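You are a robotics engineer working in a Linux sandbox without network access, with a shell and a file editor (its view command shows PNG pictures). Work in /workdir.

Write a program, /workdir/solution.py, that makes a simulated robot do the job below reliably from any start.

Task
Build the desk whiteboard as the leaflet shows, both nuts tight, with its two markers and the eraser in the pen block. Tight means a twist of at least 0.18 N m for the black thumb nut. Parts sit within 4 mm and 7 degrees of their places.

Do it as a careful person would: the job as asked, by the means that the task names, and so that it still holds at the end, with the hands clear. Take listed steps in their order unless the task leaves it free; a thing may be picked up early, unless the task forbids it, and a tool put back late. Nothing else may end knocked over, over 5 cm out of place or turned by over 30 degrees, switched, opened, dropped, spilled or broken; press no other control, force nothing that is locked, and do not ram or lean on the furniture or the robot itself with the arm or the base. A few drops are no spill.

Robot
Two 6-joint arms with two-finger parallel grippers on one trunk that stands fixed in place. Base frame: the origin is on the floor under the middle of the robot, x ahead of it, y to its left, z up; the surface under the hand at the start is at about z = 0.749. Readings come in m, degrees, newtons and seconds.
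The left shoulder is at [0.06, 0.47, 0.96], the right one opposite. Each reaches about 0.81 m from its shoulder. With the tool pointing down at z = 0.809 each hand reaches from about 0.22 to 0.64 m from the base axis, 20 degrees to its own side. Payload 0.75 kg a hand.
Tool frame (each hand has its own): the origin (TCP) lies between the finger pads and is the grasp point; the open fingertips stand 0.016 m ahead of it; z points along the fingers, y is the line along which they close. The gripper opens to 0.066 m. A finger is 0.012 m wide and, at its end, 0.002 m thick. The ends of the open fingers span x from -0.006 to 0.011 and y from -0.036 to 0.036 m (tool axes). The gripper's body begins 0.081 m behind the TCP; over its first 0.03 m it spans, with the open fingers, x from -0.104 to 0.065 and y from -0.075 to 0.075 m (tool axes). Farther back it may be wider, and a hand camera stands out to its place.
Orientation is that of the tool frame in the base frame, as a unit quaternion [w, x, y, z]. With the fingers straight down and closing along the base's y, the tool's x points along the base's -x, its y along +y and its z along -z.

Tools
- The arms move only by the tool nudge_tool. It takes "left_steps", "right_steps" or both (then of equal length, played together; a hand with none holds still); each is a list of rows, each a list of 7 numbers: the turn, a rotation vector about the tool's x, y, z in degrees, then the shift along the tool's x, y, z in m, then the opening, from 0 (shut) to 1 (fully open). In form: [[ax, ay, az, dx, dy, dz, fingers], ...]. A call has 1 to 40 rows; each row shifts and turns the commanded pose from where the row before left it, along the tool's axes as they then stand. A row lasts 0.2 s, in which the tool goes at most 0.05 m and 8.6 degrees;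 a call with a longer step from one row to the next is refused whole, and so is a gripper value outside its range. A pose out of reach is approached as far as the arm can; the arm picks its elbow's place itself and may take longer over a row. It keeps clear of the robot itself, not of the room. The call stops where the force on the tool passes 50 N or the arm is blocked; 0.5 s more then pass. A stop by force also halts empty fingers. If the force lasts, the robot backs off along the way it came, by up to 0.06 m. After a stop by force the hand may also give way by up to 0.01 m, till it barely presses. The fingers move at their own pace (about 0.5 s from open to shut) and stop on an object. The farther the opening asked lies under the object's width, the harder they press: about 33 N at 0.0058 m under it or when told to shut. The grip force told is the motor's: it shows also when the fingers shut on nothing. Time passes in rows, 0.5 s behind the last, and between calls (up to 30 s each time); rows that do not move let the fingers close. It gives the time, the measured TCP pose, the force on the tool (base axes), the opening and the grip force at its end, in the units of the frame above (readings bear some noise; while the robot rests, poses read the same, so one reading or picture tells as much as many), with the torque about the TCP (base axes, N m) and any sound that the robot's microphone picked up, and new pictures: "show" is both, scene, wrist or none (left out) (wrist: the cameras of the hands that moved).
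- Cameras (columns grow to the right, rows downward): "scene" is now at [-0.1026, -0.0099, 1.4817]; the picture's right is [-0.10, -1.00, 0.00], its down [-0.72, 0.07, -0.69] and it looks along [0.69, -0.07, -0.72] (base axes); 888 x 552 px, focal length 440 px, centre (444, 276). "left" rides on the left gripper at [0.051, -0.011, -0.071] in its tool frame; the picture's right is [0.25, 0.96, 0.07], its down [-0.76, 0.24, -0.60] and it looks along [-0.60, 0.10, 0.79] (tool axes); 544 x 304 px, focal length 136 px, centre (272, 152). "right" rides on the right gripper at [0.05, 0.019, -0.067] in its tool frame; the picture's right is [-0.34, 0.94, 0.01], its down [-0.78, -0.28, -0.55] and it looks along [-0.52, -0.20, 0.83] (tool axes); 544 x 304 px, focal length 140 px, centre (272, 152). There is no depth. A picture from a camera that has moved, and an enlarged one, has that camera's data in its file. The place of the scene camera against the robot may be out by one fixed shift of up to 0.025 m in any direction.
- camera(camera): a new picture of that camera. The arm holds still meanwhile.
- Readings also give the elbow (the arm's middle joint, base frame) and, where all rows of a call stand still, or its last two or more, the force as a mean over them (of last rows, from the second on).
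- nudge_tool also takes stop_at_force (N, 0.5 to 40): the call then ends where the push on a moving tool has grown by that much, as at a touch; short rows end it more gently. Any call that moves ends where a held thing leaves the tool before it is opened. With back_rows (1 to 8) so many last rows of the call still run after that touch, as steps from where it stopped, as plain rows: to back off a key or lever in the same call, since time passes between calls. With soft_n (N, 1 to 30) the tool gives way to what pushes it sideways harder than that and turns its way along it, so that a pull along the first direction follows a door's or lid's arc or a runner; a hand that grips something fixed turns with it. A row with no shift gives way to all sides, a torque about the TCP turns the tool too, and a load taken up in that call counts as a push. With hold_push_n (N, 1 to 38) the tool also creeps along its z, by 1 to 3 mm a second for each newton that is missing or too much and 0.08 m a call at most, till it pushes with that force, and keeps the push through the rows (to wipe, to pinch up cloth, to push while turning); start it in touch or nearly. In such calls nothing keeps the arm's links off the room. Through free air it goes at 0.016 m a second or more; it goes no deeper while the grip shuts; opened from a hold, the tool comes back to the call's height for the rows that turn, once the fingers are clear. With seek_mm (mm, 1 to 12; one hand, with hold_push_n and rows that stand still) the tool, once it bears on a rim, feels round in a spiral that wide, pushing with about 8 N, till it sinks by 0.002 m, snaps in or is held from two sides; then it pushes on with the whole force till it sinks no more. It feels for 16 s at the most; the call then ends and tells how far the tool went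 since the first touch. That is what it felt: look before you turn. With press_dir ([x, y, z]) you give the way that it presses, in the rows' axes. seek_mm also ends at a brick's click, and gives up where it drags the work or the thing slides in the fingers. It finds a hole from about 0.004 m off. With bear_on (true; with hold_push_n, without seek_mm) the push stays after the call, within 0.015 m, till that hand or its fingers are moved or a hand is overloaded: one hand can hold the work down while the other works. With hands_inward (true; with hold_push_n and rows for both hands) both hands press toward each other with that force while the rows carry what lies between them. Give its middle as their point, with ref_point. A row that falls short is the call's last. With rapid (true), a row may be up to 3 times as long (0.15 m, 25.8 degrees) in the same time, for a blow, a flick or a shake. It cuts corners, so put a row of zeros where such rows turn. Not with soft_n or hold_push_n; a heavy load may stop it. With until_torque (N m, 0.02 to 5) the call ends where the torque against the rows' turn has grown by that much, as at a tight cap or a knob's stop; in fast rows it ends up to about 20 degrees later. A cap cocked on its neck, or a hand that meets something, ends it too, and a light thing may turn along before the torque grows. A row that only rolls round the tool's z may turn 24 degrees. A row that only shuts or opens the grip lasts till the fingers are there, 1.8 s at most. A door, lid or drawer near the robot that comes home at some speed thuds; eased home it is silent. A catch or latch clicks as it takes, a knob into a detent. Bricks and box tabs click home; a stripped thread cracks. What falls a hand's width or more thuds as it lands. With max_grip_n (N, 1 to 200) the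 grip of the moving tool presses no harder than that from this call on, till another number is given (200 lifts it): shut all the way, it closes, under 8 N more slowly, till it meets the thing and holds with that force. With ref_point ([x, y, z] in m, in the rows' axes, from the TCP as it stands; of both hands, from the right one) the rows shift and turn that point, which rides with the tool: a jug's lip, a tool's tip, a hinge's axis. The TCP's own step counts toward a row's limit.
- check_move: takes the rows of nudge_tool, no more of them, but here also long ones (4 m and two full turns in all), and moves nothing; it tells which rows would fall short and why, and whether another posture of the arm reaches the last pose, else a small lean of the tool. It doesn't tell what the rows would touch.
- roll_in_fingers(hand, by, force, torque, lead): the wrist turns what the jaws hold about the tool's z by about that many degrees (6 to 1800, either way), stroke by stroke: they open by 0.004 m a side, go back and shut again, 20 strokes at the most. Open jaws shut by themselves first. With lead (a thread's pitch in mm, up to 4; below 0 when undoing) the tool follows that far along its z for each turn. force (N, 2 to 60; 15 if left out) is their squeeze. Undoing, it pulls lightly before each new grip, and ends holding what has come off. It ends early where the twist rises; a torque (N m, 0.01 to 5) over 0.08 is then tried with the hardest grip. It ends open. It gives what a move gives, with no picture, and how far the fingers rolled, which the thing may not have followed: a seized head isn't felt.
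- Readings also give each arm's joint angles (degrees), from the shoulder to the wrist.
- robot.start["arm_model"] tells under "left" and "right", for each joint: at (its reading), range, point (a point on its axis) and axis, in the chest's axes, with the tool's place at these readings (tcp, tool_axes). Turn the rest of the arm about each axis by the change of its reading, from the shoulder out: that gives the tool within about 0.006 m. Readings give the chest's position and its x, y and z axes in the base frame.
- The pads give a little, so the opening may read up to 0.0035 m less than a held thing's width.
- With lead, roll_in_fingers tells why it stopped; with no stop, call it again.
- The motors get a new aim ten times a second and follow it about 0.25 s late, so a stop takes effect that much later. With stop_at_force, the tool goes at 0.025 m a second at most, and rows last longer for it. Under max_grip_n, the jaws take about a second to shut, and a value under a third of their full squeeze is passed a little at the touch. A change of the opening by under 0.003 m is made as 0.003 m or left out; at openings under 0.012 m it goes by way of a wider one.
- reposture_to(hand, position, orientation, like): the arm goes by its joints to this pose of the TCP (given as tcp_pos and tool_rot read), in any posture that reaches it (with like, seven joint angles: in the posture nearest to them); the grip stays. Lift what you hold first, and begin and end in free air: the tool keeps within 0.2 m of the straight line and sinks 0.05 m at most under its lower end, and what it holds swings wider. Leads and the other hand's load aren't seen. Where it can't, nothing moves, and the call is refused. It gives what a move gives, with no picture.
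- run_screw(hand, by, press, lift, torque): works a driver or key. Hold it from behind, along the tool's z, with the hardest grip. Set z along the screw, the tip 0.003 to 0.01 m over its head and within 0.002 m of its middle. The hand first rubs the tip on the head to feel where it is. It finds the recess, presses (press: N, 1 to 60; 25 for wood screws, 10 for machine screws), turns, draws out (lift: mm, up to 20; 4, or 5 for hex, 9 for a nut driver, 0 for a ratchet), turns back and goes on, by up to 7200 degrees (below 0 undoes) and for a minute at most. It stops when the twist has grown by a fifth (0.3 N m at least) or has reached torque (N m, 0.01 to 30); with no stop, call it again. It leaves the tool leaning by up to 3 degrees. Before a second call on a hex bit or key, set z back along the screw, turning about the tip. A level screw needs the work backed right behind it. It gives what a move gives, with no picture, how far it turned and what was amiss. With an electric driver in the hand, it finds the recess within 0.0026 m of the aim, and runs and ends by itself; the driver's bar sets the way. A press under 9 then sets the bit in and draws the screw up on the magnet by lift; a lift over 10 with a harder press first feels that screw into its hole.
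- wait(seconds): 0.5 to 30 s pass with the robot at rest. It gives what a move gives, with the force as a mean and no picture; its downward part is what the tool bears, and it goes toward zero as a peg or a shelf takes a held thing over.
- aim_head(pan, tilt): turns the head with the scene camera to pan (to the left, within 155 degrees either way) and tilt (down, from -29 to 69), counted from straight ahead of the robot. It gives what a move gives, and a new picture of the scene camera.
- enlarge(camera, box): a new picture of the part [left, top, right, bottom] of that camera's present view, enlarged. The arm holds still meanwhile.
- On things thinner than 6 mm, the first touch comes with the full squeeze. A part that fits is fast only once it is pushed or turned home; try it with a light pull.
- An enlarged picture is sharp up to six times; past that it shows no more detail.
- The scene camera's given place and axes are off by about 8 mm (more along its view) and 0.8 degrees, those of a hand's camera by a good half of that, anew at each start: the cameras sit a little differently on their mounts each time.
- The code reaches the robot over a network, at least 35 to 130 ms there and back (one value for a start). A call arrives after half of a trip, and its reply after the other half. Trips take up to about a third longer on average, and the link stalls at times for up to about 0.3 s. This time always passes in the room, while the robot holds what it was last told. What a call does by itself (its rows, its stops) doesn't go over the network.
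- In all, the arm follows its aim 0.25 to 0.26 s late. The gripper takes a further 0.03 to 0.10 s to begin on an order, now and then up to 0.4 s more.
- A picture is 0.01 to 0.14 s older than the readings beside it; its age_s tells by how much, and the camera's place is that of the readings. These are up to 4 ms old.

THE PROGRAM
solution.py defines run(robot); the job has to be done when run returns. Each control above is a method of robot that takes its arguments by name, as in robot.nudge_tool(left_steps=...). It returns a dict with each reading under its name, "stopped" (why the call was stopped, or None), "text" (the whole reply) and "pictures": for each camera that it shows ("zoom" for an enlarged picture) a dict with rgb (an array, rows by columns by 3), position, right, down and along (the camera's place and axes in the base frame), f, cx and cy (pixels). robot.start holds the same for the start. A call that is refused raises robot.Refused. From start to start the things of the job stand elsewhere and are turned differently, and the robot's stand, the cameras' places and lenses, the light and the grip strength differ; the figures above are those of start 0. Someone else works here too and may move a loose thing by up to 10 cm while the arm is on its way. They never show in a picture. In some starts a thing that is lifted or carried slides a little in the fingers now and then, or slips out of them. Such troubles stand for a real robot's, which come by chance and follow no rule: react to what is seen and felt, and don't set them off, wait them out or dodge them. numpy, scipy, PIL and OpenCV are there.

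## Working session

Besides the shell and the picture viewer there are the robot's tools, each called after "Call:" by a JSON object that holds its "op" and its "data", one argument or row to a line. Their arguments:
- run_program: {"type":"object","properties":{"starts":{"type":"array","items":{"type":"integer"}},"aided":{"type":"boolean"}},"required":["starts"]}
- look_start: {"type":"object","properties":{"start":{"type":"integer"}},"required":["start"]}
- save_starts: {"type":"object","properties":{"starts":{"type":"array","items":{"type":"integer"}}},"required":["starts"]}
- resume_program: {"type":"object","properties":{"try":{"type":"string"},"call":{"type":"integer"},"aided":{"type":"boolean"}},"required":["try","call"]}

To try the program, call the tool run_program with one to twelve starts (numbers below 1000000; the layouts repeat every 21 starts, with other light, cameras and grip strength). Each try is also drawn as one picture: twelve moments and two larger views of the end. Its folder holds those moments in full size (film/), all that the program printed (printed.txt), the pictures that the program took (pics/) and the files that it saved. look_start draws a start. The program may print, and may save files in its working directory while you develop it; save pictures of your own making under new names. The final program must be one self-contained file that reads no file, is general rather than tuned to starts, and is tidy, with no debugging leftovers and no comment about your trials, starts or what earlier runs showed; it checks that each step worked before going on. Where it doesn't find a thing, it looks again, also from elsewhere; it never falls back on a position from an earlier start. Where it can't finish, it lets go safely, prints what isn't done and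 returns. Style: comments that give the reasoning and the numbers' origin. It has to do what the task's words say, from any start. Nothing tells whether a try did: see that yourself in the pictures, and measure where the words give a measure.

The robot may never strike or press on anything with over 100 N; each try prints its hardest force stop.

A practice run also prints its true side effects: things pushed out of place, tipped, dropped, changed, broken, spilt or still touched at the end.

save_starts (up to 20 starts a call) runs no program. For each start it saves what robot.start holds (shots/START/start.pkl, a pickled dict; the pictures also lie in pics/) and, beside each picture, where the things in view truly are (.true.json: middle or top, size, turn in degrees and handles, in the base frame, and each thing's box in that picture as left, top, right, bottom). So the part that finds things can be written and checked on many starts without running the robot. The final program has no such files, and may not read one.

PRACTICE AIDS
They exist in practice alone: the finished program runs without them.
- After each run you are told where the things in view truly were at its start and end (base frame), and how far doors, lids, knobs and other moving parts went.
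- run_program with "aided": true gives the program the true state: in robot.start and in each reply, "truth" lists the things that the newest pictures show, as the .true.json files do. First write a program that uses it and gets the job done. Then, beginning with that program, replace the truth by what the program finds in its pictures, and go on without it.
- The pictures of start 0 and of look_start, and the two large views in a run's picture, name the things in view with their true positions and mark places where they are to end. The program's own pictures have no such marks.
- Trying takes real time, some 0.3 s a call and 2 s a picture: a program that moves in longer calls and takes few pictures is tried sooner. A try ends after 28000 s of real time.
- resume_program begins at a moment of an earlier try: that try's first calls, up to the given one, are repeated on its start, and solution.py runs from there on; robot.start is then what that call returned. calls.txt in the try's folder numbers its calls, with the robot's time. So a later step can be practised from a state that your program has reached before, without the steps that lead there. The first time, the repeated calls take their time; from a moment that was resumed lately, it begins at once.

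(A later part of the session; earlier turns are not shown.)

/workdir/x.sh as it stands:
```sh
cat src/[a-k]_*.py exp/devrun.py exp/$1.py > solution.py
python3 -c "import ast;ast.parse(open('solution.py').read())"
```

```bash
cd /workdir && cat src/e_arm.py; sleep 240; for i in 0 1 2 3 4 5 6 7 8 9 10 11 12 34 14 15 16 17 18 19; do echo "$i: $(ls -l --time-style=+%T /tmp/mock$i/out.txt | cut -d' ' -f6) $(grep -c ===== /tmp/mock$i/out.txt) $(grep -c 'hand over' /tmp/mock$i/out.txt) $(tail -1 /tmp/mock$i/out.txt | cut -c1-80)"; grep 'SETBACK\|CRASH\|aside' /tmp/mock$i/out.txt | cut -c1-200 | head -5; done
```

```text
OPEN = 66.0
# A joint sags under the arm's weight, and its friction, which grows with that load, holds it behind
# its command. Degrees per N m, degrees, degrees per N m: fitted to commands against readings, they
# tell where the hand comes to rest to about a millimetre.
SAG = np.array([0, 0.14, 0.108, 0.48, 0.33, 4]) * DEG
STICK = np.array([0.12, 0.06, 0.33, 0.13, 0.18, 0.19]) * DEG
RUB = np.array([0, 0.091, 0.02, 0.1, 0, 0]) * DEG


def burden(q):
    """The torque of the arm's weight on each joint (N m), from a lumped mass on each long link and the hand."""
    _, fore, rolled, _, tool = links(np.eye(4), q)
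    J, torque = joint_twists(np.eye(4), q), np.zeros(6)
    for kg, point, joints in ((0.8, 0.7 * fore[:3, 3], 2), (0.75, 0.35 * fore[:3, 3] + 0.65 * rolled[:3, 3], 3),
                              (0.9, apply(tool, (-8, 0, -105)), 6)):
        x, y, _ = point - tool[:3, 3]
        torque[:joints] -= 9.81e-3 * kg * (J[2] + J[3] * y - J[4] * x)[:joints]
    return torque


class Setback(Exception):
    """A step did not work; the caller may try it another way."""


class Arm:
    """One arm: its command, its readings and where its hand truly is."""

    def __init__(self, robot, name):
        self.robot, self.name = robot, name
        self.side = 1 if name == "left" else -1
        self.nominal = pose((60, 470 * self.side, 960))
        self.base = self.root = self.nominal      # calibrated shoulder; the same, trimmed for the place at hand
        self.zero = np.zeros(6)                   # true joint angles less the read ones
        self.aim = self.from_readings(robot.start["arm_model"][name]["at"])
        self.wish, self.drive, self.bias = self.aim, np.zeros(6), np.zeros(6)
        self.opening, self.load, self.lost_track = OPEN, None, True
        self.way_out = None                       # a pose in free air, a straight line away from the work at hand
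        self.hand, self.doubt = Body(name + " hand"), spread(10, 4)
        self.note(robot.start)
        data = robot.start["pictures"][name]
        self.mount = inverse(forward(self.nominal, self.aim)) @ camera_pose(data)
        self.camera = Camera(name, data, self.mount, self.hand)

    @property
    def q(self):
        return self.read + self.zero

    @property
    def planned(self):
        return self.wish + self.zero

    @property
    def flip(self):
        return 1 if self.planned[4] > 0 else -1

    def from_readings(self, angles):
        return np.array(angles)[[0, 1, 3, 4, 5, 6]] * np.array([-self.side, 1, 1, -self.side, 1, -self.side]) * DEG

    def to_readings(self, q):
        angles = q / DEG * np.array([-self.side, 1, 1, -self.side, 1, -self.side])
        return np.insert(angles, 2, 0).tolist()

    def note(self, reply):
        # Joints read to 0.1 degrees (1 mm at the hand), the tool's place to 0.1 mm: use both.
        q = self.from_readings(reply[self.name + "_joint angles"])
        w, x, y, z = reply[self.name + "_tool_rot"]
        told = pose(1000 * np.array(reply[self.name + "_tcp_pos"]), Rotation.from_quat([x, y, z, w]).as_matrix())
        J, weight = joint_twists(self.nominal, q), 1 / np.r_[[0.1] * 3, [0.06 * DEG] * 3] ** 2
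        miss = twist_between(forward(self.nominal, q), told)
        self.read = q + np.linalg.solve((J.T * weight) @ J + np.eye(6) / (0.04 * DEG) ** 2, J.T @ (weight * miss))
        self.gap = 1000 * reply[self.name + "_finger_gap"]
        self.force = np.array(reply[self.name + "_ft_force"])
        self.torque = np.array(reply[self.name + "_ft_torque"])
        self.place_hand()

    def place_hand(self):
        self.hand.T = forward(self.root, self.q)

    def trim(self):
        """Take over a hand pose that pictures have corrected, for the moves close by."""
        self.root = self.hand.T @ inverse(forward(self.root, self.q)) @ self.root
        self.doubt = spread(0.6, 0.15)

    def play(self):
        """Covariance of the hand from the waist: its zero error fades as the elbow straightens from 35 degrees."""
        fade = np.clip((40 - self.q[2] / DEG) / 20, 0, 1)
        swing = joint_twists(self.root, self.q)[:, 0] * (0.05 * DEG + 0.7 * fade * abs(self.zero[0]))
        return np.outer(swing, swing)

    def posture(self, T):
        return backward(self.root, T, self.flip)

    def send(self, aims, **options):
        """One row of nudge_tool for each aim, or more where a step is too long for one."""
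        steps, last = [], self.aim
        for aim in aims:
            step = twist_between(forward(self.nominal, last), forward(self.nominal, aim))
            n = 1 + int(max(norm(step[:3]) / 49, norm(step[3:]) / (8.4 * DEG)))
            steps += [last + (aim - last) * (k + 1) / n for k in range(n)]
            last = aim
        for first in range(0, len(steps), 40):
            path = forward(self.nominal, np.array([self.aim] + steps[first:first + 40]))
            rows = [np.r_[rotation_vector(S[:3, :3]) / DEG, S[:3, 3] / 1000, self.opening / OPEN].tolist()
                    for S in inverse(path[:-1]) @ path[1:]]
            reply = self.robot.nudge_tool(**{self.name + "_steps": rows}, **options)
            self.aim = steps[first:first + 40][-1]
            self.note(reply)
            if reply["stopped"]:
                # The command now stands somewhere near the hand; only a move to a given pose makes it known again.
                self.aim = self.wish = self.read
                self.lost_track = True
                raise Setback(f"the {self.name} arm was stopped: {reply['stopped']}")

    def aim_for(self, q):
        """The command that brings the joints to q next, against friction and sag."""
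        wish = q - self.zero
        self.drive = np.clip(self.drive + (wish - self.wish) / (0.1 * DEG), -1, 1)
        self.wish = wish
        load = burden(wish)
        return wish + (STICK + RUB * np.abs(load)) * self.drive - SAG * load - self.bias

    def follow(self, postures, learn=0.0, **options):
        """Go through these postures, one a row. In free air, learn a share of what is missed at the end."""
        self.send([self.aim_for(q) for q in postures], **options)
        self.learn(learn)

    def learn(self, share):
        self.bias = self.bias + share * np.clip(self.read - self.wish, -1.5 * DEG, 1.5 * DEG)

    def leg(self, a, b, pace):
        """Postures along a straight leg in joint space; pace 1 is a row's limit."""
        t = np.linspace(0, 1, 41)
        T = forward(self.root, a + t[:, None] * (b - a))
        step = twist_between(T[:-1], T[1:])
        rows = np.maximum(np.linalg.norm(step[:, :3], axis=1) / 47, np.linalg.norm(step[:, 3:], axis=1) / (8 * DEG))
        rows = np.r_[0, np.cumsum(np.maximum(rows, np.abs(b - a).max() / 40 / (14 * DEG)))]
        return [a + s * (b - a) for s in np.interp(eased(rows[-1] / pace) * rows[-1], rows, t)]

    def line(self, goal, step=8.0, start=None):
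        """Postures along a straight line of the tool, at about so many mm a row."""
        start = forward(self.root, self.planned) if start is None else start
        way = twist_between(start, goal)
        postures = [self.posture(twisted(start, s * way)) for s in eased((norm(way[:3]) + 200 * norm(way[3:])) / step)]
        if np.abs(np.diff([self.posture(start)] + postures, axis=0)).max() > 25 * DEG:
            raise Setback(f"the {self.name} arm can't follow a straight line here")
        return postures

    def arrive(self, goal, onward, good, tries=5):
        """Come to rest at a pose, as if on the way onward from there, till good() holds.

        A short correction only makes the joints stick and jump. So each of them is drawn back a
        little and brought in the same way again, which repeats to about 0.6 mm."""
        q = self.posture(goal)
        run = q - self.posture(shifted(goal, -onward))
        run = np.copysign(np.maximum(np.abs(run), 0.22 * DEG), run)
        for n in range(tries):
            self.follow([q - k * run for k in (0.7, 1, 1, 0.55, 0.2, 0)], 0.35)
            self.robot.say("    arrive", tw(goal, self.hand.T), "bias", self.bias / DEG)  #DEV
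            if good():
                return True
        return False

    def reposture(self, q):
        aim = self.aim_for(q)
        T = forward(self.nominal, aim)
        x, y, z, w = Rotation.from_matrix(T[:3, :3]).as_quat().tolist()
        self.note(self.robot.reposture_to(hand=self.name, position=(T[:3, 3] / 1000).tolist(),
                                          orientation=[w, x, y, z], like=self.to_readings(aim)))
        self.aim, self.lost_track = aim, False

    def travel(self, corners, pace):
        # Rows leave the posture to the arm, which may choose another one where the wrist passes
        # straight (the two rolls then share an axis). That stretch is made by the joints.
        rows = []
        for a, b in zip(corners, corners[1:]):
            if a[4] * b[4] < 0:
                before, after = (a + np.clip((k * np.sign(a[4]) * 12 * DEG - a[4]) / (b[4] - a[4]), 0, 1) * (b - a)
                                 for k in SIDES)
                self.follow(rows + self.leg(a, before, pace))
                self.reposture(after)
                rows, a = [], after
            rows += self.leg(a, b, pace)
        self.follow(rows, 0.3)

    def grip(self, opening, **options):
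        self.opening = float(np.clip(opening, 0, OPEN))
        self.send([self.aim] * 2, **options)


def eased(rows):
    """Shares of a way for about that many rows at full speed, with a soft start and end."""
    n = int(math.ceil(rows + 1.2))
    speed = np.minimum(1, np.minimum(np.arange(n) + 1, n - np.arange(n)) / 2.5)
    return np.cumsum(speed) / speed.sum()
0: 09:33:29 10 4 [292 t614 w19 c19] END
[292 t614 w19 c19] CRASH IndexError('list index out of range') fetch:2441 < step:2455 < <lambda>:2550 < persist:2513 < run:2550 < main:2628 < run:2620
1: 09:33:45 14 9 [473 t952 w34 c35] END
2: 09:34:00 14 6 [458 t917 w30 c30] END
[284 t586 w26 c26]   aside nut [7.07] [-113.33   42.23    0.  ]
3: 09:34:09 14 6 [460 t920 w24 c24] END
[9 t15 w0 c1]   aside nut [3.82] [-111.84  -86.12    0.  ]
4: 09:34:19 14 3 [399 t805 w18 c18] END
5: 09:34:47 14 9 [467 t923 w37 c37] END
6: 09:34:39 8 4 [273 t543 w19 c19] END
[239 t482 w18 c18] SETBACK no grip on the sign leads to its place first_grip:1967 < take:2165 < bring:2376 < step:2460 < <lambda>:2550 < persist:2513
[245 t492 w18 c18] SETBACK no grip on the sign leads to its place first_grip:1967 < take:2165 < bring:2376 < step:2460 < <lambda>:2550 < persist:2513
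[250 t501 w18 c18] SETBACK no grip on the sign leads to its place first_grip:1967 < take:2165 < bring:2376 < step:2460 < <lambda>:2550 < persist:2513
[255 t511 w18 c18] SETBACK no grip on the sign leads to its place first_grip:1967 < take:2165 < bring:2376 < step:2460 < <lambda>:2550 < persist:2513
[260 t520 w19 c18] SETBACK no grip on the sign leads to its place first_grip:1967 < take:2165 < bring:2376 < step:2460 < <lambda>:2550 < persist:2513
7: 09:35:24 14 11 [520 t998 w44 c43] END
[303 t590 w34 c33]   aside nut [9.66] [-120.63   24.89    0.  ]
8: 09:35:17 14 4 [446 t894 w30 c30] END
[9 t15 w0 c1]   aside nut [6.4] [-198.11  280.17    0.  ]
9: 09:35:42 8 6 [276 t531 w24 c24] END
[9 t15 w0 c1]   aside nut [3.96] [-168.7   123.76    0.  ]
[276 t531 w24 c24] CRASH IndexError('list index out of range') fetch:2441 < step:2455 < <lambda>:2550 < persist:2513 < run:2550 < main:2628 < run:2620
10: 09:35:49 14 6 [437 t857 w25 c25] END
11: 09:36:12 10 7 [382 t780 w30 c29] END
[295 t619 w21 c21]   aside nut [6.52] [-170.87   49.      0.  ]
[348 t720 w23 c23]   aside nut [inf inf inf inf inf inf] [-169.78   51.72    0.  ]
[348 t720 w23 c23] SETBACK no grip on the nut leads to its place first_grip:1967 < take:2165 < bring:2376 < step:2460 < <lambda>:2550 < persist:2513
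[354 t730 w24 c24]   aside nut [inf inf inf inf inf inf] [-170.24   57.3     0.  ]
[354 t730 w24 c24] SETBACK no grip on the nut leads to its place first_grip:1967 < take:2165 < bring:2376 < step:2460 < <lambda>:2550 < persist:2513
12: 09:36:12 14 6 [436 t894 w23 c23] END
34: 09:36:31 8 6 [320 t645 w19 c19] END
[9 t15 w0 c1]   aside nut [5.08] [-110.36   32.29    0.  ]
[286 t588 w18 c17] SETBACK no grip on the sign leads to its place first_grip:1967 < take:2165 < bring:2376 < step:2460 < <lambda>:2550 < persist:2513
[292 t597 w18 c17] SETBACK no grip on the sign leads to its place first_grip:1967 < take:2165 < bring:2376 < step:2460 < <lambda>:2550 < persist:2513
[297 t606 w18 c18] SETBACK no grip on the sign leads to its place first_grip:1967 < take:2165 < bring:2376 < step:2460 < <lambda>:2550 < persist:2513
[302 t615 w18 c18] SETBACK no grip on the sign leads to its place first_grip:1967 < take:2165 < bring:2376 < step:2460 < <lambda>:2550 < persist:2513
14: 09:36:47 10 8 [380 t719 w35 c35] END
[9 t17 w1 c1]   aside nut [inf inf inf inf inf inf] [-118.85   99.33    0.  ]
[303 t576 w31 c31]   aside nut [9.73] [-123.84   92.67    0.  ]
[357 t683 w32 c32] SETBACK no hand's camera gets near enough look_at:1696 < inspect:10 < fetch:2446 < step:2455 < <lambda>:2550 < persist:2513
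[360 t686 w32 c32] SETBACK no hand's camera gets near enough look_at:1696 < inspect:10 < fetch:2446 < step:2455 < <lambda>:2550 < persist:2513
[361 t686 w32 c32] SETBACK no hand's camera gets near enough look_at:1696 < inspect:10 < fetch:2446 < step:2455 < <lambda>:2550 < persist:2513
15: 09:36:54 14 7 [449 t889 w22 c22] END
16: 09:37:11 14 5 [441 t883 w23 c23] END
[237 t455 w15 c15]   aside nut [5.96] [-126.57  -95.39    0.  ]
17: 09:37:17 9 5 [273 t572 w23 c23] ===== left nut
[9 t16 w1 c1]   aside nut [inf inf inf inf inf inf] [-98.51  84.16   0.  ]
18: 09:37:14 3 1 [84 t160 w3 c3] ===== lower rail
[9 t18 w0 c1]   aside nut [7.34] [-121.25 -107.84    0.  ]
19: 07:19:47 0 0 
```

```bash
cd /workdir && sleep 45; sh x.sh full; cat src/h_plan.py; cat exp/mockx.py
```

```text
# ----------------------------------------------------------------------------
# Choosing grips. The frame stands at the edge of the arms' reach, so the hands
# have to lean, and a part can often not be built in with the grip (or the arm)
# that takes it up. It then changes hands in the air.
# ----------------------------------------------------------------------------
HOVER = 30.0          # a part is brought this high over where it goes in, and measured there
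HANDS_APART = 14.0
ROOMY, SNUG = 15.0, 9.0       # how much wider than a part the fingers are to take it, and to let it go
# Tool axes for closing along a part's x, y or z, before it is leant about that line.
CLOSING = {"x": rz(90 * DEG) @ ry(math.pi), "y": ry(math.pi), "z": rx(90 * DEG) @ ry(90 * DEG)}


class Grips:
    """The ways to hold a part: tool poses in its frame (turns x grips), with widths and costs."""

    def __init__(self, part):
        scale, rows = part.shape.scale, []
        for closing, width, point, cost in GRIP_POINTS[part.recipe]:
            for lean, roll in itertools.product(range(0, 360, 15), (0, math.pi)):
                T = pose(scale * np.array(point), CLOSING[closing] @ ry(lean * DEG) @ rz(roll)) @ pose(-PAD)
                rows.append((T, scale * width, cost))
        T, self.width, self.cost = (np.array(column) for column in zip(*rows))
        self.turns = np.array([turned_about(np.eye(4), part.shape.middle * EZ, R) for R in TURNS[part.recipe]])
        self.T = self.turns[:, None] @ T


def along_y(closing, width, z, ys, reach, cost=0.0):
    """Grip points along a part; one that is reach off the middle costs 1, as the weight then twists it."""
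    return [(closing, width, (0, y, z), cost + (y / reach) ** 2) for y in ys]


GRIP_POINTS = {
    post_shape: [(c, 18, (0, 0, z), ((z - 110) / 60) ** 2) for c in "xy" for z in (45, 80, 110, 140, 175)],
    rail_shape: [p for c in "xz" for p in along_y(c, RAIL, RAIL / 2, (0, 20, 40, 65), 40)],
    cork_shape: along_y("x", 6, CORK - 11, (0, 25, 50, 75, 105), 50) + along_y("z", CORK, CORK / 2, (0, 20, 40, 60), 35),
    panel_shape: along_y("x", 6, PANEL - 11, (0, 25, 50, 75), 35),
    bar_shape: along_y("x", 20, BAR / 2, (0, 15, 45, 70), 35) + along_y("z", BAR, BAR / 2, (0, 15, 45), 35, 1),
    sign_shape: along_y("x", 12.3, 25, (0, 18, 34), 30) + along_y("z", 27, 22.5, (0, 12), 30, 0.5),
    nut_shape: [("y", 26, (0, 0, 10.5), 0)],
    block_shape: along_y("x", 36, 18, (0, 30, -30, 55, -55, 75, -75, 90, -90), 50),
    marker_shape: [("y", 13.3, (0, 0, z), abs(z - 75) / 30) for z in (50, 78, 98)],
    eraser_shape: (along_y("x", 25.6, 22, (0, 18), 20) + along_y("y", 59.6, 22, (0,), 20, 1)
                   + along_y("z", 32, 16, (0, 18), 20, 0.5)),
}
# The turns that leave a part as good as it was.
ONE_WAY, TWO_WAYS = [np.eye(3)], [np.eye(3), rz(math.pi)]
FOUR_WAYS, ROUND = TWO_WAYS + [rx(math.pi), ry(math.pi)], [rz(k * 15 * DEG) for k in range(24)]
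TURNS = {post_shape: ONE_WAY, rail_shape: FOUR_WAYS, cork_shape: FOUR_WAYS, panel_shape: FOUR_WAYS,
         bar_shape: TWO_WAYS, sign_shape: TWO_WAYS, nut_shape: ROUND, block_shape: ONE_WAY,
         marker_shape: ROUND, eraser_shape: TWO_WAYS}


def rate(arm, ways, gaps, fixed, flips=SIDES, least=1.5):
    """Cost (inf: no good) and first posture of each way, which is a few tool poses along one movement."""
    shape, ways = ways.shape[:-3], ways.reshape((-1,) + ways.shape[-3:])
    gaps = np.broadcast_to(gaps, shape).ravel()
    best, first = np.full(len(ways), np.inf), np.zeros((len(ways), 6))
    for flip in flips:
        q = backward(arm.base, ways, flip)
        spare, room = ease(q).min(1), np.full(len(q), least + 12.0)
        swing = np.abs(np.diff(q, axis=1)).max((1, 2))
        left = np.flatnonzero((spare > 2) & (swing < 50 * DEG))
        for k in range(q.shape[1])[::-1]:
            boxes = arm_boxes(arm.base, q[left, k], gaps[left])
            extra = 0 if k else 4        # free travel ends at the first pose, some millimetres off
            room[left] = np.minimum(room[left], clearance(boxes, fixed, least + 12 + extra) - extra)
            left = left[room[left] > least]
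        left = left[np.minimum(own_room(q[left, 0]), own_room(q[left, -1])) > 3]
        stretch = np.maximum(38 - q[left, :, 2].min(1) / DEG, 0) / 3
        cost = stretch + 12 / spare[left] + 5 / (room[left] - least + 1) + swing[left] + 0.3 * (flip < 0)
        better = cost < best[left]
        best[left[better]], first[left[better]] = cost[better], q[left[better], 0]
    return best.reshape(shape), first.reshape(shape + (6,))


def best_swing(cell, nut, width):
    """The arm and the tool poses (nut's frame, one a row) of the longest clockwise stroke, and its stand-off."""
    fixed, options = cell.obstacles(without=[nut]), []
    turns = poses(np.zeros(3), about(2, -np.arange(0, 360, 8) * DEG))
    for arm, lean, flip in itertools.product(cell.arms, range(-90, 91, 15), SIDES):
        # Leaning fingers take hold higher up, or their lower corners would sweep the bar.
        T = turns @ pose((10.5 + 3.3 * math.sin(abs(lean) * DEG)) * EZ, CLOSING["y"] @ ry(lean * DEG)) @ pose(-PAD)
        cost, q = rate(arm, nut.T @ np.stack([back(T), T], 1), width, fixed, (flip,))
        good = (cost < 7) & (np.abs(q - np.roll(q, -1, 0)).max(1) < 20 * DEG)
        rows = np.cumprod([np.roll(good, -k) for k in range(38)], axis=0).sum(0)
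        k = rows.argmax()
        if rows[k] > 3:
            options.append((50 / rows[k] + (lean / 55) ** 2, arm, np.roll(T, -k, 0)[:rows[k]], q[k]))
    if not options:
        raise Setback("no hand can turn the nut")
    return min(options, key=lambda option: option[0])[1:]


class Plan:
    """What each grip on a part is worth to each arm, for taking it up and for building it in."""

    def __init__(self, cell, job, roomy=ROOMY):
        self.cell, self.job, self.part, self.roomy = cell, job, job.part, roomy
        self.grips = grips = Grips(job.part)
        self.fixed = cell.obstacles(without=[job.part])
        self.own = placed(np.eye(4), job.part.shape.hulls)
        self.cost = np.where(clearance(hand_boxes(grips.T[0], grips.width + ROOMY), self.own) > 5, grips.cost, np.inf)
        self.building = {arm: self.cost + self.rate_building(arm, grips.T, grips.width)[0].min(0) for arm in cell.arms}

    def stand_off(self, T, width):
        """Where the hand waits before these grips: far enough back for the errors of free travel."""
        by = np.full(T.shape[:-2] + (1,), 42.0)
        for _ in range(4):
            by += 15 * (clearance(hand_boxes(back(T, by), width + ROOMY), self.own) < 12).reshape(by.shape)
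        return back(T, by)

    def rate_building(self, arm, T, width):
        """Cost, first posture and the best of the job's ways to end (height over the seat, pitch)."""
        job, shape = self.job, T.shape[:-2]
        best, first, end = np.full(shape, np.inf), np.zeros(shape + (6,)), np.zeros(shape + (2,))
        away = inverse(T[0]) @ self.stand_off(T[0], width)
        for low, pitch, dislike in job.endings():
            way = [job.guide(h, low, pitch) @ T for h in np.linspace(job.depth + HOVER, low, 3 + int(job.depth / 50))]
            way = np.stack(way[:-1] + [way[-1] @ away, back(way[-1], 20), way[-1]], -3)
            cost, q = rate(arm, way, np.minimum(width + SNUG, OPEN), self.fixed)
            better = cost + dislike < best
            best[better], first[better], end[better] = cost[better] + dislike, q[better], (low, pitch)
        return best, first, end

    def rate_taking(self, arm):
        T = self.part.T @ self.grips.T
        off = self.part.T @ self.grips.turns[:, None] @ self.stand_off(self.grips.T[0], self.grips.width)
        way = np.stack([off, up(T, self.job.lift), back(T, 15), T], -3)
        cost, q = rate(arm, way, np.minimum(self.grips.width + self.roomy, OPEN), self.fixed)
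        for failed in self.part.bad_grips:
            cost += 4 * (np.abs((T - failed) * [50, 50, 50, 1]).max((-1, -2)) < 20)
        return cost + self.cost, q

    def outlook(self):
        """What the whole job will roughly cost."""
        changed = min(cost.min() for cost in self.building.values()) + (8 if self.part.recipe is not nut_shape else np.inf)
        return min((self.rate_taking(arm)[0] + np.minimum(self.building[arm], changed)).min() for arm in self.cell.arms)

    def meeting(self, giver, held, width, worth):
        """The best hand-over from these grips: (cost, which of them, taker's grip, width, both postures)."""
        taker = self.cell.other(giver)
        good = np.flatnonzero(worth < min(worth.min() + 5, np.inf))
        turn, grip = (k.ravel() for k in np.meshgrid(range(len(self.grips.turns)), good))
        T, widths = self.grips.T[turn, grip], self.grips.width[grip]
        leaving = joined([hand_boxes(back(held, by), width + ROOMY) for by in (0, 25, 50)])
        apart = np.minimum(*(clearance(hand_boxes(back(T, by), widths + ROOMY), leaving, 40) for by in (0, 35)))
        order = np.argsort(np.where(apart > HANDS_APART, worth[grip] + 40 / np.maximum(apart, 1), np.inf))
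        for k in order[:min(6, (apart > HANDS_APART).sum())]:
            found = self.meeting_place(giver, taker, (held, T[k]), (width + ROOMY, widths[k] + ROOMY))
            if found:
                return 4 + worth[grip[k]] + 40 / apart[k] + 0.3 * found[0], T[k], widths[k], found[1:]
        return np.inf, None, None, None

    def meeting_place(self, giver, taker, grips, gaps, count=1200):
        # High over the desk, between the arms, in any attitude.
        R = Rotation.random(count, RANDOM).as_matrix()
        middle = RANDOM.uniform((360, -80, 1030), (470, 80, 1150), (count, 3))
        H = poses(middle - R @ (grips[0] + grips[1])[:3, 3] / 2, R)
        # A long part is measured best when it lies across the scene camera's view.
        along = H[:, :3, np.argmax(self.part.shape.high - self.part.shape.low)]
        cost, postures = 4 * (along * unit(middle - self.cell.eye.T[:3, 3])).sum(1) ** 2, []
        for arm, G, gap in zip((giver, taker), grips, gaps):
            way = [H @ G, H @ self.stand_off(G, gap - ROOMY)]
            own, q = rate(arm, np.stack(way if arm is giver else way[::-1], -3), gap, self.fixed, least=25)
            # Turning the forearm over takes time, and a hand that points up hides nothing but strains nothing either.
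            cost, postures = cost + own + 0.3 * np.abs(q[:, 3]) + 0.1 * np.abs(q[:, 5]), postures + [q]
            keep = np.isfinite(cost)
            H, cost, postures = H[keep], cost[keep], [q[keep] for q in postures]
        for k in np.argsort(cost)[:8]:
            a, b = (arm_boxes(arm.base, q[k], gap) for arm, q, gap in zip((giver, taker), postures, gaps))
            if clearance(a, b)[0] > HANDS_APART and clearance(placed(H[k], self.part.shape.hulls), self.fixed)[0] > 25:
                return cost[k], postures[0][k], postures[1][k]
        return None

    def onward(self, arm, held, width, patient):
        """A hand-over that leads on from a grip; if patient, also by way of a grip that is then handed back."""
        found = self.meeting(arm, held, width, self.building[self.cell.other(arm)])
        worth = self.cost + RANDOM.uniform(0, 2, len(self.cost))
        for _ in range(12 if patient and found[0] == np.inf else 0):
            cost, *between = self.meeting(arm, held, width, worth)
            if cost < np.inf:
                cost += self.onward(self.cell.other(arm), *between[:2], False)[0]
            if cost < found[0]:
                found = (cost, *between)
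            worth = self.cost + RANDOM.uniform(0, 4, len(self.cost))
        return found

    def first_grip(self):
        """The arm, grip, width and posture to take the part up with."""
        options, rated = [], []
        for arm in self.cell.arms:
            cost, q = self.rate_taking(arm)
            k = best_of(cost + self.building[arm])
            options.append(((cost + self.building[arm])[k], arm, k, q[k]))
            rated += [(cost[k], arm, k, q[k]) for k in zip(*np.nonzero(np.isfinite(cost)))]
        rated.sort(key=lambda option: option[0])
        for patient in (False, True) if self.part.recipe is not nut_shape else ():
            least = 6.5 + min(b.min() for b in self.building.values()) + 7 * patient
            for cost, arm, k, q in rated[:4 if patient else 30]:
                if cost + least < min(option[0] for option in options):
                    cost += self.onward(arm, self.grips.T[k], self.grips.width[k[1]], patient)[0]
                    options.append((cost, arm, k, q))
        cost, arm, k, q = min(options, key=lambda option: option[0])
        self.cell.robot.say("  plan", self.part.name, "direct", np.array([o[0] for o in options[:2]]), "take", "%.1f" % (rated + [[np.inf]])[0][0], "build", np.array([b.min() for b in self.building.values()]), "best %.1f" % cost, arm.name, self.grips.T[k][:3, 3], "z", self.grips.T[k][:3, 2], "y", self.grips.T[k][:3, 1])  #DEV
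        if cost == np.inf:
            raise Setback(f"no grip on the {self.part.name} leads to its place")
        return arm, self.grips.T[k], self.grips.width[k[1]], q
# perception stand-ins for the kinematic mock
def first_look(cell):
    cheat(cell,TR);cell.board.found=True
    have=[p.name for p in cell.parts]
    for t in TR:
        if t['name'] in KIND and t['tilt']>=2:
            k=KIND[t['name']];p=Part(k,globals()[k+'_shape'],cell.scale,cell.board);p.T=true_pose(t)@pose(R=ry(t['tilt']*DEG) if t['tilt']>15 else np.eye(3));p.T=shifted(p.T,np.array(t['centre'])*1e3-p.middle);p.found=True;cell.parts.append(p)
panorama=lambda c:None
look_over=lambda c,p:None
def inspect(cell,part): look_at(cell,corners(part),part)
Logged.fitlog=lambda s,tag,fit,pics,text='',big=0:0
Cell.tour=lambda c,a:None
Calibration.solve=lambda s:None
Calibration.doubt=lambda s,a:spread(.5,.1)
def _survey(self,priors,views,mishap=None):
    self.read_arms()
    class F:
        least_support=lambda *a:.7;support=lambda *a:(.7,100)
    return F()
Cell.survey=_survey
_rep=Mock.rep
def rep(s,**k):
    r=_rep(s,**k)
    for h in s.A: r[h+'_ft_torque']=[0,0,.4*(s.g[h]<.027)]
    return r
Mock.rep=rep
_bs=best_swing
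def best_swing(cell,nut,width):
    r=_bs(cell,nut,width);WIDTH[r[0].name]=26*cell.scale;return r
```

Call:
{"op": "run_program", "data": {
  "starts": [67,68,73]
}}

```text
start 67: the program ran to its end; ended at 436 s after 336 calls; force stops 0; side effects: none; picture: runs/025_start67/film.png
truly, at the start (base frame, m): grooved post middle [0.466, 0.411, 0.858], turned -92.0 degrees; grooved post middle [0.391, 0.427, 0.858], turned -84.0 degrees; cross rail middle [0.386, 0.364, 0.772], turned -169.0 degrees; cork strip middle [0.435, -0.145, 0.773], turned -174.0 degrees; cross rail middle [0.379, 0.319, 0.772], turned -169.0 degrees; white panel middle [0.442, -0.204, 0.805], turned 173.0 degrees; top bar middle [0.4, 0.282, 0.772], turned -169.0 degrees; yellow sign middle [0.388, -0.098, 0.773], turned -82.0 degrees; pen block middle [0.315, 0.1, 0.77], turned 92.0 degrees; slim blue marker middle [0.317, 0.419, 0.812], turned -157.0 degrees; slim red marker middle [0.257, 0.413, 0.812], turned 164.0 degrees; green eraser middle [0.277, -0.186, 0.769], turned -141.0 degrees; black thumb nut middle [0.25, 0.042, 0.755], turned -61.0 degrees; black thumb nut middle [0.513, -0.072, 0.764], turned 87.0 degrees; framing board middle [0.408, 0.104, 0.766], turned -84.0 degrees; memo board foot middle [0.463, 0.11, 0.776], turned -84.0 degrees
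truly, at the end (base frame, m): grooved post middle [0.473, 0.226, 0.873], turned 98.0 degrees; grooved post middle [0.373, -0.015, 0.858], turned -83.0 degrees; cross rail middle [0.373, 0.364, 0.772], turned -168.0 degrees; cork strip middle [0.432, -0.143, 0.773], turned -172.0 degrees; cross rail middle [0.366, 0.319, 0.772], turned -168.0 degrees; white panel middle [0.44, -0.202, 0.805], turned 174.0 degrees; top bar middle [0.388, 0.283, 0.772], turned -167.0 degrees; yellow sign middle [0.384, -0.097, 0.773], turned -81.0 degrees; pen block middle [0.307, 0.099, 0.77], turned 93.0 degrees; slim blue marker middle [0.301, 0.419, 0.812], turned -156.0 degrees; slim red marker middle [0.241, 0.41, 0.812], turned 166.0 degrees; green eraser middle [0.274, -0.187, 0.769], turned -141.0 degrees; black thumb nut middle [0.246, 0.041, 0.755], turned -63.0 degrees; black thumb nut middle [0.508, -0.068, 0.764], turned 88.0 degrees; small whiteboard middle [0.543, 0.662, 0.752], turned -81.0 degrees

start 68: the program ran to its end; ended at 895 s after 572 calls; force stops 2, the hardest at 51 N; side effects: mb post1 is still touched; picture: runs/025_start68/film.png
truly, at the start (base frame, m): grooved post middle [0.592, 0.334, 0.859], turned 176.0 degrees; grooved post middle [0.512, 0.339, 0.859], turned 176.0 degrees; cross rail middle [0.488, 0.292, 0.768], turned 180.0 degrees; cork strip middle [0.461, -0.273, 0.768], turned -164.0 degrees; cross rail middle [0.486, 0.232, 0.768], turned 1.0 degrees; white panel middle [0.451, -0.337, 0.803], turned 176.0 degrees; top bar middle [0.497, 0.182, 0.767], turned -169.0 degrees; yellow sign middle [0.52, -0.297, 0.769], turned 175.0 degrees; pen block middle [0.316, 0.042, 0.765], turned -95.0 degrees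; slim blue marker middle [0.369, 0.348, 0.81], turned 80.0 degrees; slim red marker middle [0.434, 0.344, 0.81], turned -84.0 degrees; green eraser middle [0.4, -0.131, 0.767], turned -31.0 degrees; black thumb nut middle [0.48, -0.228, 0.758], turned 9.0 degrees; black thumb nut middle [0.43, 0.092, 0.758], turned 130.0 degrees; framing board middle [0.471, -0.006, 0.76], turned -94.0 degrees; memo board foot middle [0.531, -0.009, 0.772], turned -94.0 degrees
truly, at the end (base frame, m): grooved post middle [0.588, 0.101, 0.875], turned 85.0 degrees; grooved post middle [0.374, -0.079, 0.905], turned -52.0 degrees; cross rail middle [0.509, 0.288, 0.768], turned 178.0 degrees; cork strip middle [0.466, -0.276, 0.768], turned -165.0 degrees; cross rail middle [0.505, 0.228, 0.768], turned 0.0 degrees; white panel middle [0.454, -0.34, 0.803], turned 175.0 degrees; top bar middle [0.515, 0.178, 0.767], turned -171.0 degrees; yellow sign middle [0.524, -0.302, 0.769], turned 173.0 degrees; pen block middle [0.309, 0.044, 0.76], turned -95.0 degrees; slim blue marker middle [0.392, 0.347, 0.81], turned 79.0 degrees; slim red marker middle [0.456, 0.342, 0.81], turned -86.0 degrees; green eraser middle [0.409, -0.132, 0.767], turned -32.0 degrees; black thumb nut middle [0.487, -0.232, 0.758], turned 7.0 degrees; black thumb nut middle [0.445, 0.09, 0.758], turned 128.0 degrees; framing board middle [0.484, -0.009, 0.76], turned -95.0 degrees; memo board foot middle [0.543, -0.014, 0.772], turned -95.0 degrees
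truly, parts that move: left cabinet drawer slides from 0 (shut) to 330 (open) mm: 40.3 at the start, 40.3 to 40.3 on the way, 40.3 at the end; top desk drawer slides from 0 (shut) to 340 (open) mm: 0 at the start, 0 to 0 on the way, 0 at the end
solution.py:1483: RuntimeWarning: divide by zero encountered in divide
  off = self.edge_distances().reshape(self.BINS, -1)[k, pixels] / (float(blur * self.picture.f) / q[2] + 0.5)

start 73: the program ran to its end; ended at 1087 s after 699 calls; force stops 0; side effects: mb cork is still touched; picture: runs/025_start73/film.png
truly, at the start (base frame, m): grooved post middle [0.567, 0.329, 0.864], turned -7.0 degrees; grooved post middle [0.466, 0.336, 0.864], turned -169.0 degrees; cross rail middle [0.46, 0.303, 0.774], turned 179.0 degrees; cork strip middle [0.413, -0.244, 0.778], turned 174.0 degrees; cross rail middle [0.464, 0.244, 0.777], turned 167.0 degrees; white panel middle [0.423, -0.302, 0.811], turned -169.0 degrees; top bar middle [0.464, 0.177, 0.776], turned 179.0 degrees; yellow sign middle [0.343, -0.123, 0.778], turned -126.0 degrees; pen block middle [0.338, 0.044, 0.774], turned 74.0 degrees; slim blue marker middle [0.416, 0.344, 0.818], turned 104.0 degrees; slim red marker middle [0.355, 0.35, 0.818], turned 43.0 degrees; green eraser middle [0.246, -0.221, 0.768], turned 90.0 degrees; black thumb nut middle [0.399, -0.022, 0.768], turned 175.0 degrees; black thumb nut middle [0.263, -0.053, 0.76], turned 170.0 degrees; framing board middle [0.439, 0.009, 0.77], turned -96.0 degrees; memo board foot middle [0.496, 0.004, 0.781], turned -96.0 degrees
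truly, at the end (base frame, m): grooved post middle [0.543, 0.114, 0.879], turned 85.0 degrees; grooved post middle [0.522, -0.112, 0.879], turned -95.0 degrees; cross rail middle [0.461, 0.303, 0.774], turned 179.0 degrees; cork strip middle [0.531, 0.003, 1.007], turned -94.0 degrees; cross rail middle [0.532, 0.001, 0.807], turned -95.0 degrees; white panel middle [0.423, -0.302, 0.811], turned -169.0 degrees; top bar middle [0.464, 0.177, 0.776], turned 179.0 degrees; yellow sign middle [0.343, -0.123, 0.778], turned -126.0 degrees; pen block middle [0.338, 0.044, 0.774], turned 74.0 degrees; slim blue marker middle [0.416, 0.344, 0.818], turned 104.0 degrees; slim red marker middle [0.355, 0.35, 0.818], turned 43.0 degrees; green eraser middle [0.246, -0.221, 0.768], turned 90.0 degrees; black thumb nut middle [0.399, -0.022, 0.768], turned 175.0 degrees; black thumb nut middle [0.263, -0.053, 0.76], turned 170.0 degrees; memo board foot middle [0.499, 0.004, 0.781], turned -95.0 degrees; framing board middle [0.439, 0.009, 0.77], turned -96.0 degrees
truly, parts that move: top desk drawer slides from 0 (shut) to 340 (open) mm: 0 at the start, 0 to 0 on the way, 0 at the end
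```

```bash
cd /workdir && cat > lg.sh <<'E'
# lg.sh RUN_startN FROM TO [width]   (call numbers)
awk -v a=$2 -v b=$3 '{n=substr($1,2)+0; if($1~/^\[/)m=n; if(m>=a&&m<=b)print}' runs/$1/out.txt | grep -v '^Setback' | sed -E 's/^\[([0-9]+) t[0-9]+ w[0-9]+ c[0-9]+\] */\1 /; s/ +/ /g; s/\[ /[/g; s/ \]/]/g; s/([0-9]\.[0-9])[0-9]( |\])/\1\2/g; s/M \[[^]]*\] //' | cut -c1-${4:-170}
E
cat > st.sh <<'E'
# st.sh RUNPATTERN : steps and setbacks
for d in runs/$1*; do echo "## $d $(grep ===== $d/out.txt | sed -E 's/^\[([0-9]+) .*===== (.*)/\2@\1/' | tr '\n' ' ') $(tail -1 $d/out.txt)"; grep 'SETBACK\|CRASH\|aside\|Giving\|!!\|gone' $d/out.txt | sed -E 's/^\[([0-9]+) t[0-9]+ w[0-9]+ c[0-9]+\] */\1 /; s/:[0-9]+//g; s/ < (step|<lambda>).*//' | cut -c1-${2:-170} | head -${3:-14}; done
E
sh st.sh 025
```

```text
## runs/025_start67 left post@80 right post@136  [336 t436 w579 c91] END
149 SETBACK the post is not where it was seen inspect < fetch
180 SETBACK no grip on the post leads to its place first_grip < take < bring
190 gone post (0.3002647211310232, 188) 0.09707946752374531
204 SETBACK the post is not where it was seen inspect < fetch
214 gone block (0.34144803272040414, 269) 0.15848079022696962
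214 gone blue marker (0.34412250183041515, 42) 0.27740444097384753
214 gone red marker (0.3074754736368138, 43) 0.15145111071972578
214 gone bar (0.3462896987791474, 218) 0.3117833652279651
214 gone rail (0.2716280270239027, 160) 0.19871289977325027
214 gone rail (0.2568440295307609, 163) 0.25154748492354
214 gone nut (0.17189606562969875, 44) 0.14028419668977193
214 gone nut (0.3813775840632172, 47) 0.18595965611664372
221 SETBACK the post is not where it was seen inspect < fetch
262 SETBACK the post is not to be made out in the fingers measure_load < aim_at_seat < bring
## runs/025_start68 left post@80 right post@235  [571 t895 w1185 c161] END
93 SETBACK the post is not where it was seen inspect < fetch
164 SETBACK the post does not go in lower < insert < bring
167 aside post [0.89] [-135.71   -3.33    0.  ]
191 gone block (0.34913432153244967, 220) 0.2946316797948007
191 gone blue marker (0.6211417450216125, 36) 0.24323404805639207
191 gone red marker (0.2220236785132861, 33) 0.21372801727625274
191 gone rail (0.4808841433319022, 135) 0.2105433485256106
191 gone rail (0.4939890272868971, 133) 0.2763965214320663
191 gone nut (0.3621877978229657, 37) 0.2789417513623715
262 SETBACK the post is not where it was seen inspect < fetch
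299 SETBACK the post is no longer where it was take < bring
309 gone post (0.11472395599630968, 141) 0.10246521495019169
323 SETBACK the post is not where it was seen inspect < fetch
357 SETBACK the post is no longer where it was take < bring
## runs/025_start73 left post@83 right post@135 lower rail@214 cork@304  [699 t1087 w1881 c93] END
408 SETBACK the cork does not go in lower < insert < bring
461 SETBACK the cork does not go in lower < insert < bring
464 aside cork [inf inf inf inf inf inf inf inf inf inf inf inf inf inf inf inf inf inf inf inf inf inf inf inf] [   5.27 -202.96    0.  ]
512 SETBACK the cork does not go in lower < insert < bring
561 SETBACK the cork does not go in lower < insert < bring
564 aside cork [inf inf inf inf inf inf inf inf inf inf inf inf inf inf inf inf inf inf inf inf inf inf inf inf] [  -2.91 -200.14    0.  ]
606 SETBACK the cork does not go in lower < insert < bring
652 SETBACK the cork does not go in lower < insert < bring
696 SETBACK the cork does not go in lower < insert < bring
Giving up, as the cork does not go in. Not done: cork, upper rail, panel, bar, sign, left nut, right nut, block, eraser, blue marker, red marker
699 aside cork [inf inf inf inf inf inf inf inf inf inf inf inf inf inf inf inf inf inf inf inf inf inf inf inf] [  23.51 -202.05    0.  ]
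```

```bash
cd /workdir && sh lg.sh 025_start67 80 180 200 | cut -c1-230
```

```text
80 ===== left post
91 fit survey look sup 0.8 367 trim[-0.0 -0.4 0.5 0.2 -0.0 0.0]
95 fit inspect post sup 0.7 564 [(np.float64(112.9), 0.79), (np.float64(25.7), 0.52), (np.float64(32.9), 0.54), (np.float64(44.8), 0.59)] least 0.7 0.6 [0.2 -0.0 0.0 0.0 -0.0 -0.3]
95 plan post direct [1.4 inf] take 0.7 build [0.7 inf] best 1.5 left [0. 3.8 113.2] z [-0. -0.5 -0.8] y [1. 0. -0.]
96 pre err [-0.8 0.5 0.4 0.0 -0.0 0.1] F [-0. -1. 3.] gap 32.0
100 crept
104 fit survey take sup 0.7 1051 post 0.6 352 trim[0.1 -1.0 0.0 0.0 -0.1 -0.1]
104 moved [0.1 0.2 -0.0 0.1 -0.1 0.6] least 0.61
105 near err [-0.4 0.1 0.4 -0.0 0.0 -0.1] F [1. -2. 4.] gap 32.0
106 at err [-0.1 -0.2 0.1 -0. 0.0 -0.1] F [-0. -1. 4.] gap 32.0
107 shut on 16.6 err [-0.1 0.2 -0.3 -0.0 -0.0 -0.1] F [0. -1. 4.] gap 16.0
108 lifted err [1.0 -0.1 -0.9 -0.1 -0.0 0.1] F [2. -1. -7.] gap 16.0
111 usual 0.7 126 rare 0.7 126 merit 96.5 96.6 [-0.0 0.0 0.0 -0.0 0.0 -0.0]
111 fit survey held sup 0.7 511 post 0.7 126 trim[-0.2 -1.0 0.3 0.1 -0.2 -0.1]
111 slid [-0.3 0.4 0.1 0.4 -0.2 -0.2] least 0.71
111 build left 0.8 end [0. 0.] [-19. 19. 94. -32. 58. 79.]
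117 usual 0.9 224 rare 0.9 224 merit 176.2 176.3 [-0. -0. -0.0 0.0 -0.0 0.0]
117 fit survey hover sup 0.8 951 post 0.9 224 trim[0.4 0.1 -0.1 -0.0 0.2 0.0]
117 slid [-0.2 -0.1 -1.3 -0.0 0.1 0.3] least 0.87
117 mates
118 near err [-0.1 -0.2 0.5 -0.1 0.1 -0.0] F [1. -1. 4.] gap 16.0 h 34.6 keys [-0.4 -0.4 0.]
122 usual 0.9 230 rare 0.9 230 merit 181.4 181.5 [0. 0. 0.0 -0.0 -0. -0.0]
122 fit survey near sup 0.8 961 post 0.9 230 trim[0.3 0.3 -0.2 -0.0 0.2 0.0]
122 slid [0.0 -0.0 0.1 -0.0 -0.0 -0.0] least 0.87
122 mates
123 arrive [-0.4 0. -0.9 -0.0 0.1 -0.3] bias [0.0 0.0 -0.0 0. 0.1 0.0]
123 entry err [-0.4 0. -0.9 -0.0 0.1 -0.3] F [-0. -0. 3.] gap 16.0 h 26.0 keys [-0.7 0.0 0.]
124 to 14 err [0.4 0.5 0.2 -0.0 0.0 -0.0] F [1. 0. 4.] gap 16.0 h 14.2 keys [0.3 0.4 0.]
128 usual 0.9 172 rare 0.9 172 merit 149.0 149.0 [0.0 0. 0.0 -0.0 0. -0.0]
128 fit survey inside sup 0.7 912 post 0.9 172 trim[0.2 0.3 -0.1 -0.0 0.2 0.0]
128 slid [-0.1 0.0 0.0 -0.0 0.0 -0.0] least 0.40
128 mates
128 inside? err [0.4 0.5 0.1 -0.0 0.0 -0.0] F [0. -1. 2.] gap 16.0 h 14.2 keys [0.3 0.3 0.]
129 to 0 err [0.1 0.2 0.8 -0.2 0.0 0.0] F [2. -0. 6.] gap 16.0 h 0.9 keys [-0.0 -0.2 0.]
130 pressed err [1.4 -0.5 8.3 -0.7 -0.2 0.3] F [-1. 3. 16.] gap 16.0 h 0.4 keys [1.6 -2.1 0.]
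132 open err [1.1 -0.3 2.6 -0.3 0.0 0.0] F [5. -2. -4.] gap 25.2
136 usual 0.8 193 rare 0.8 193 merit 62.9 63.5 [0.0 0.0 0.1 0.0 -0.0 0.0]
136 fit survey seated sup 0.8 617 post 0.8 193
136 seated [0.1 -0.3 -0.0 0.0 -0.1 0.0] h -0.1 sup 0.8 least 0.80
136 ===== right post
145 fit survey look sup 0.7 329 trim[0.2 -0.3 -0.3 0.1 -0.0 -0.0]
149 fit inspect post sup 0.7 493 [(np.float64(104.2), 0.79), (np.float64(24.9), 0.53), (np.float64(42.3), 0.61), (np.float64(35.4), 0.57)] least 0.4 0.6 [0.3 0.3 0.3 0.1 -0.1 -0.0]
149 search post m 46.8 s 0.6 True [-41. 349. 109.] up [0. -0. 1.]
149 search post m 26.1 s 0.4 False [-41. 349. 108.] up [-0. 0. 1.]
149 fit inspect post sup 0.7 493 [(np.float64(104.2), 0.79), (np.float64(104.2), 0.79), (np.float64(26.4), 0.54), (np.float64(43.1), 0.61), (np.float64(34.8), 0.57)] least 0.4 0.6 [0.3 0.3 0.3 0.1 -0.
149 SETBACK the post is not where it was seen inspect:1734 < fetch:2446 < step:2455 < <lambda>:2550 < persist:2513
159 search post m 37.0 s 0.7 True [-41. 349. 109.] up [-0. 0. 1.]
162 crept
164 fit survey look sup 0.5 168 trim[0.3 0.2 0.0 0.0 -0.0 0.0]
165 search post m 14.3 s 0.4 False [-40. 350. 108.] up [-0. -0. 1.]
171 fit survey look sup 0.7 350 trim[-0.3 0.6 -0.0 0.2 0.1 -0.0]
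172 search post m 4.5 s 0.7 True [-285. -337. 99.] up [-0. 0. 1.]
176 fit survey look sup 0.6 264 trim[0.9 0.7 -1.6 0.2 0. 0.0]
180 fit inspect post sup 0.4 560 [(np.float64(-71.9), 0.23), (np.float64(-55.4), 0.42), (np.float64(-83.1), 0.26), (np.float64(-94.1), 0.26)] least 0.3 0.0 [0.7 -3.4 2.0 -2.8 1.9 90.2]
180 search post m 8.4 s 0.1 False lean [-279. -311. 4.] up [0.1 -0.9 0.0]
180 search post m 5.2 s 0.5 True [-285. -314. 0.] up [0.1 -0.9 -0.]
180 fit inspect post sup 0.4 313 [(np.float64(-55.2), 0.42), (np.float64(-11.8), 0.43), (np.float64(-20.6), 0.42), (np.float64(-18.4), 0.39), (np.float64(-27.6), 0.55)] least 0.5 0.0 [-14.8 121.6 7.1 
180 plan post direct [inf inf] take inf build [0.9 1.0] best inf left [0. 2.5 53.5] z [0. 0. -1.] y [-1. 0. 0.]
180 SETBACK no grip on the post leads to its place first_grip:1967 < take:2165 < bring:2376 < step:2460 < <lambda>:2550 < persist:2513
```

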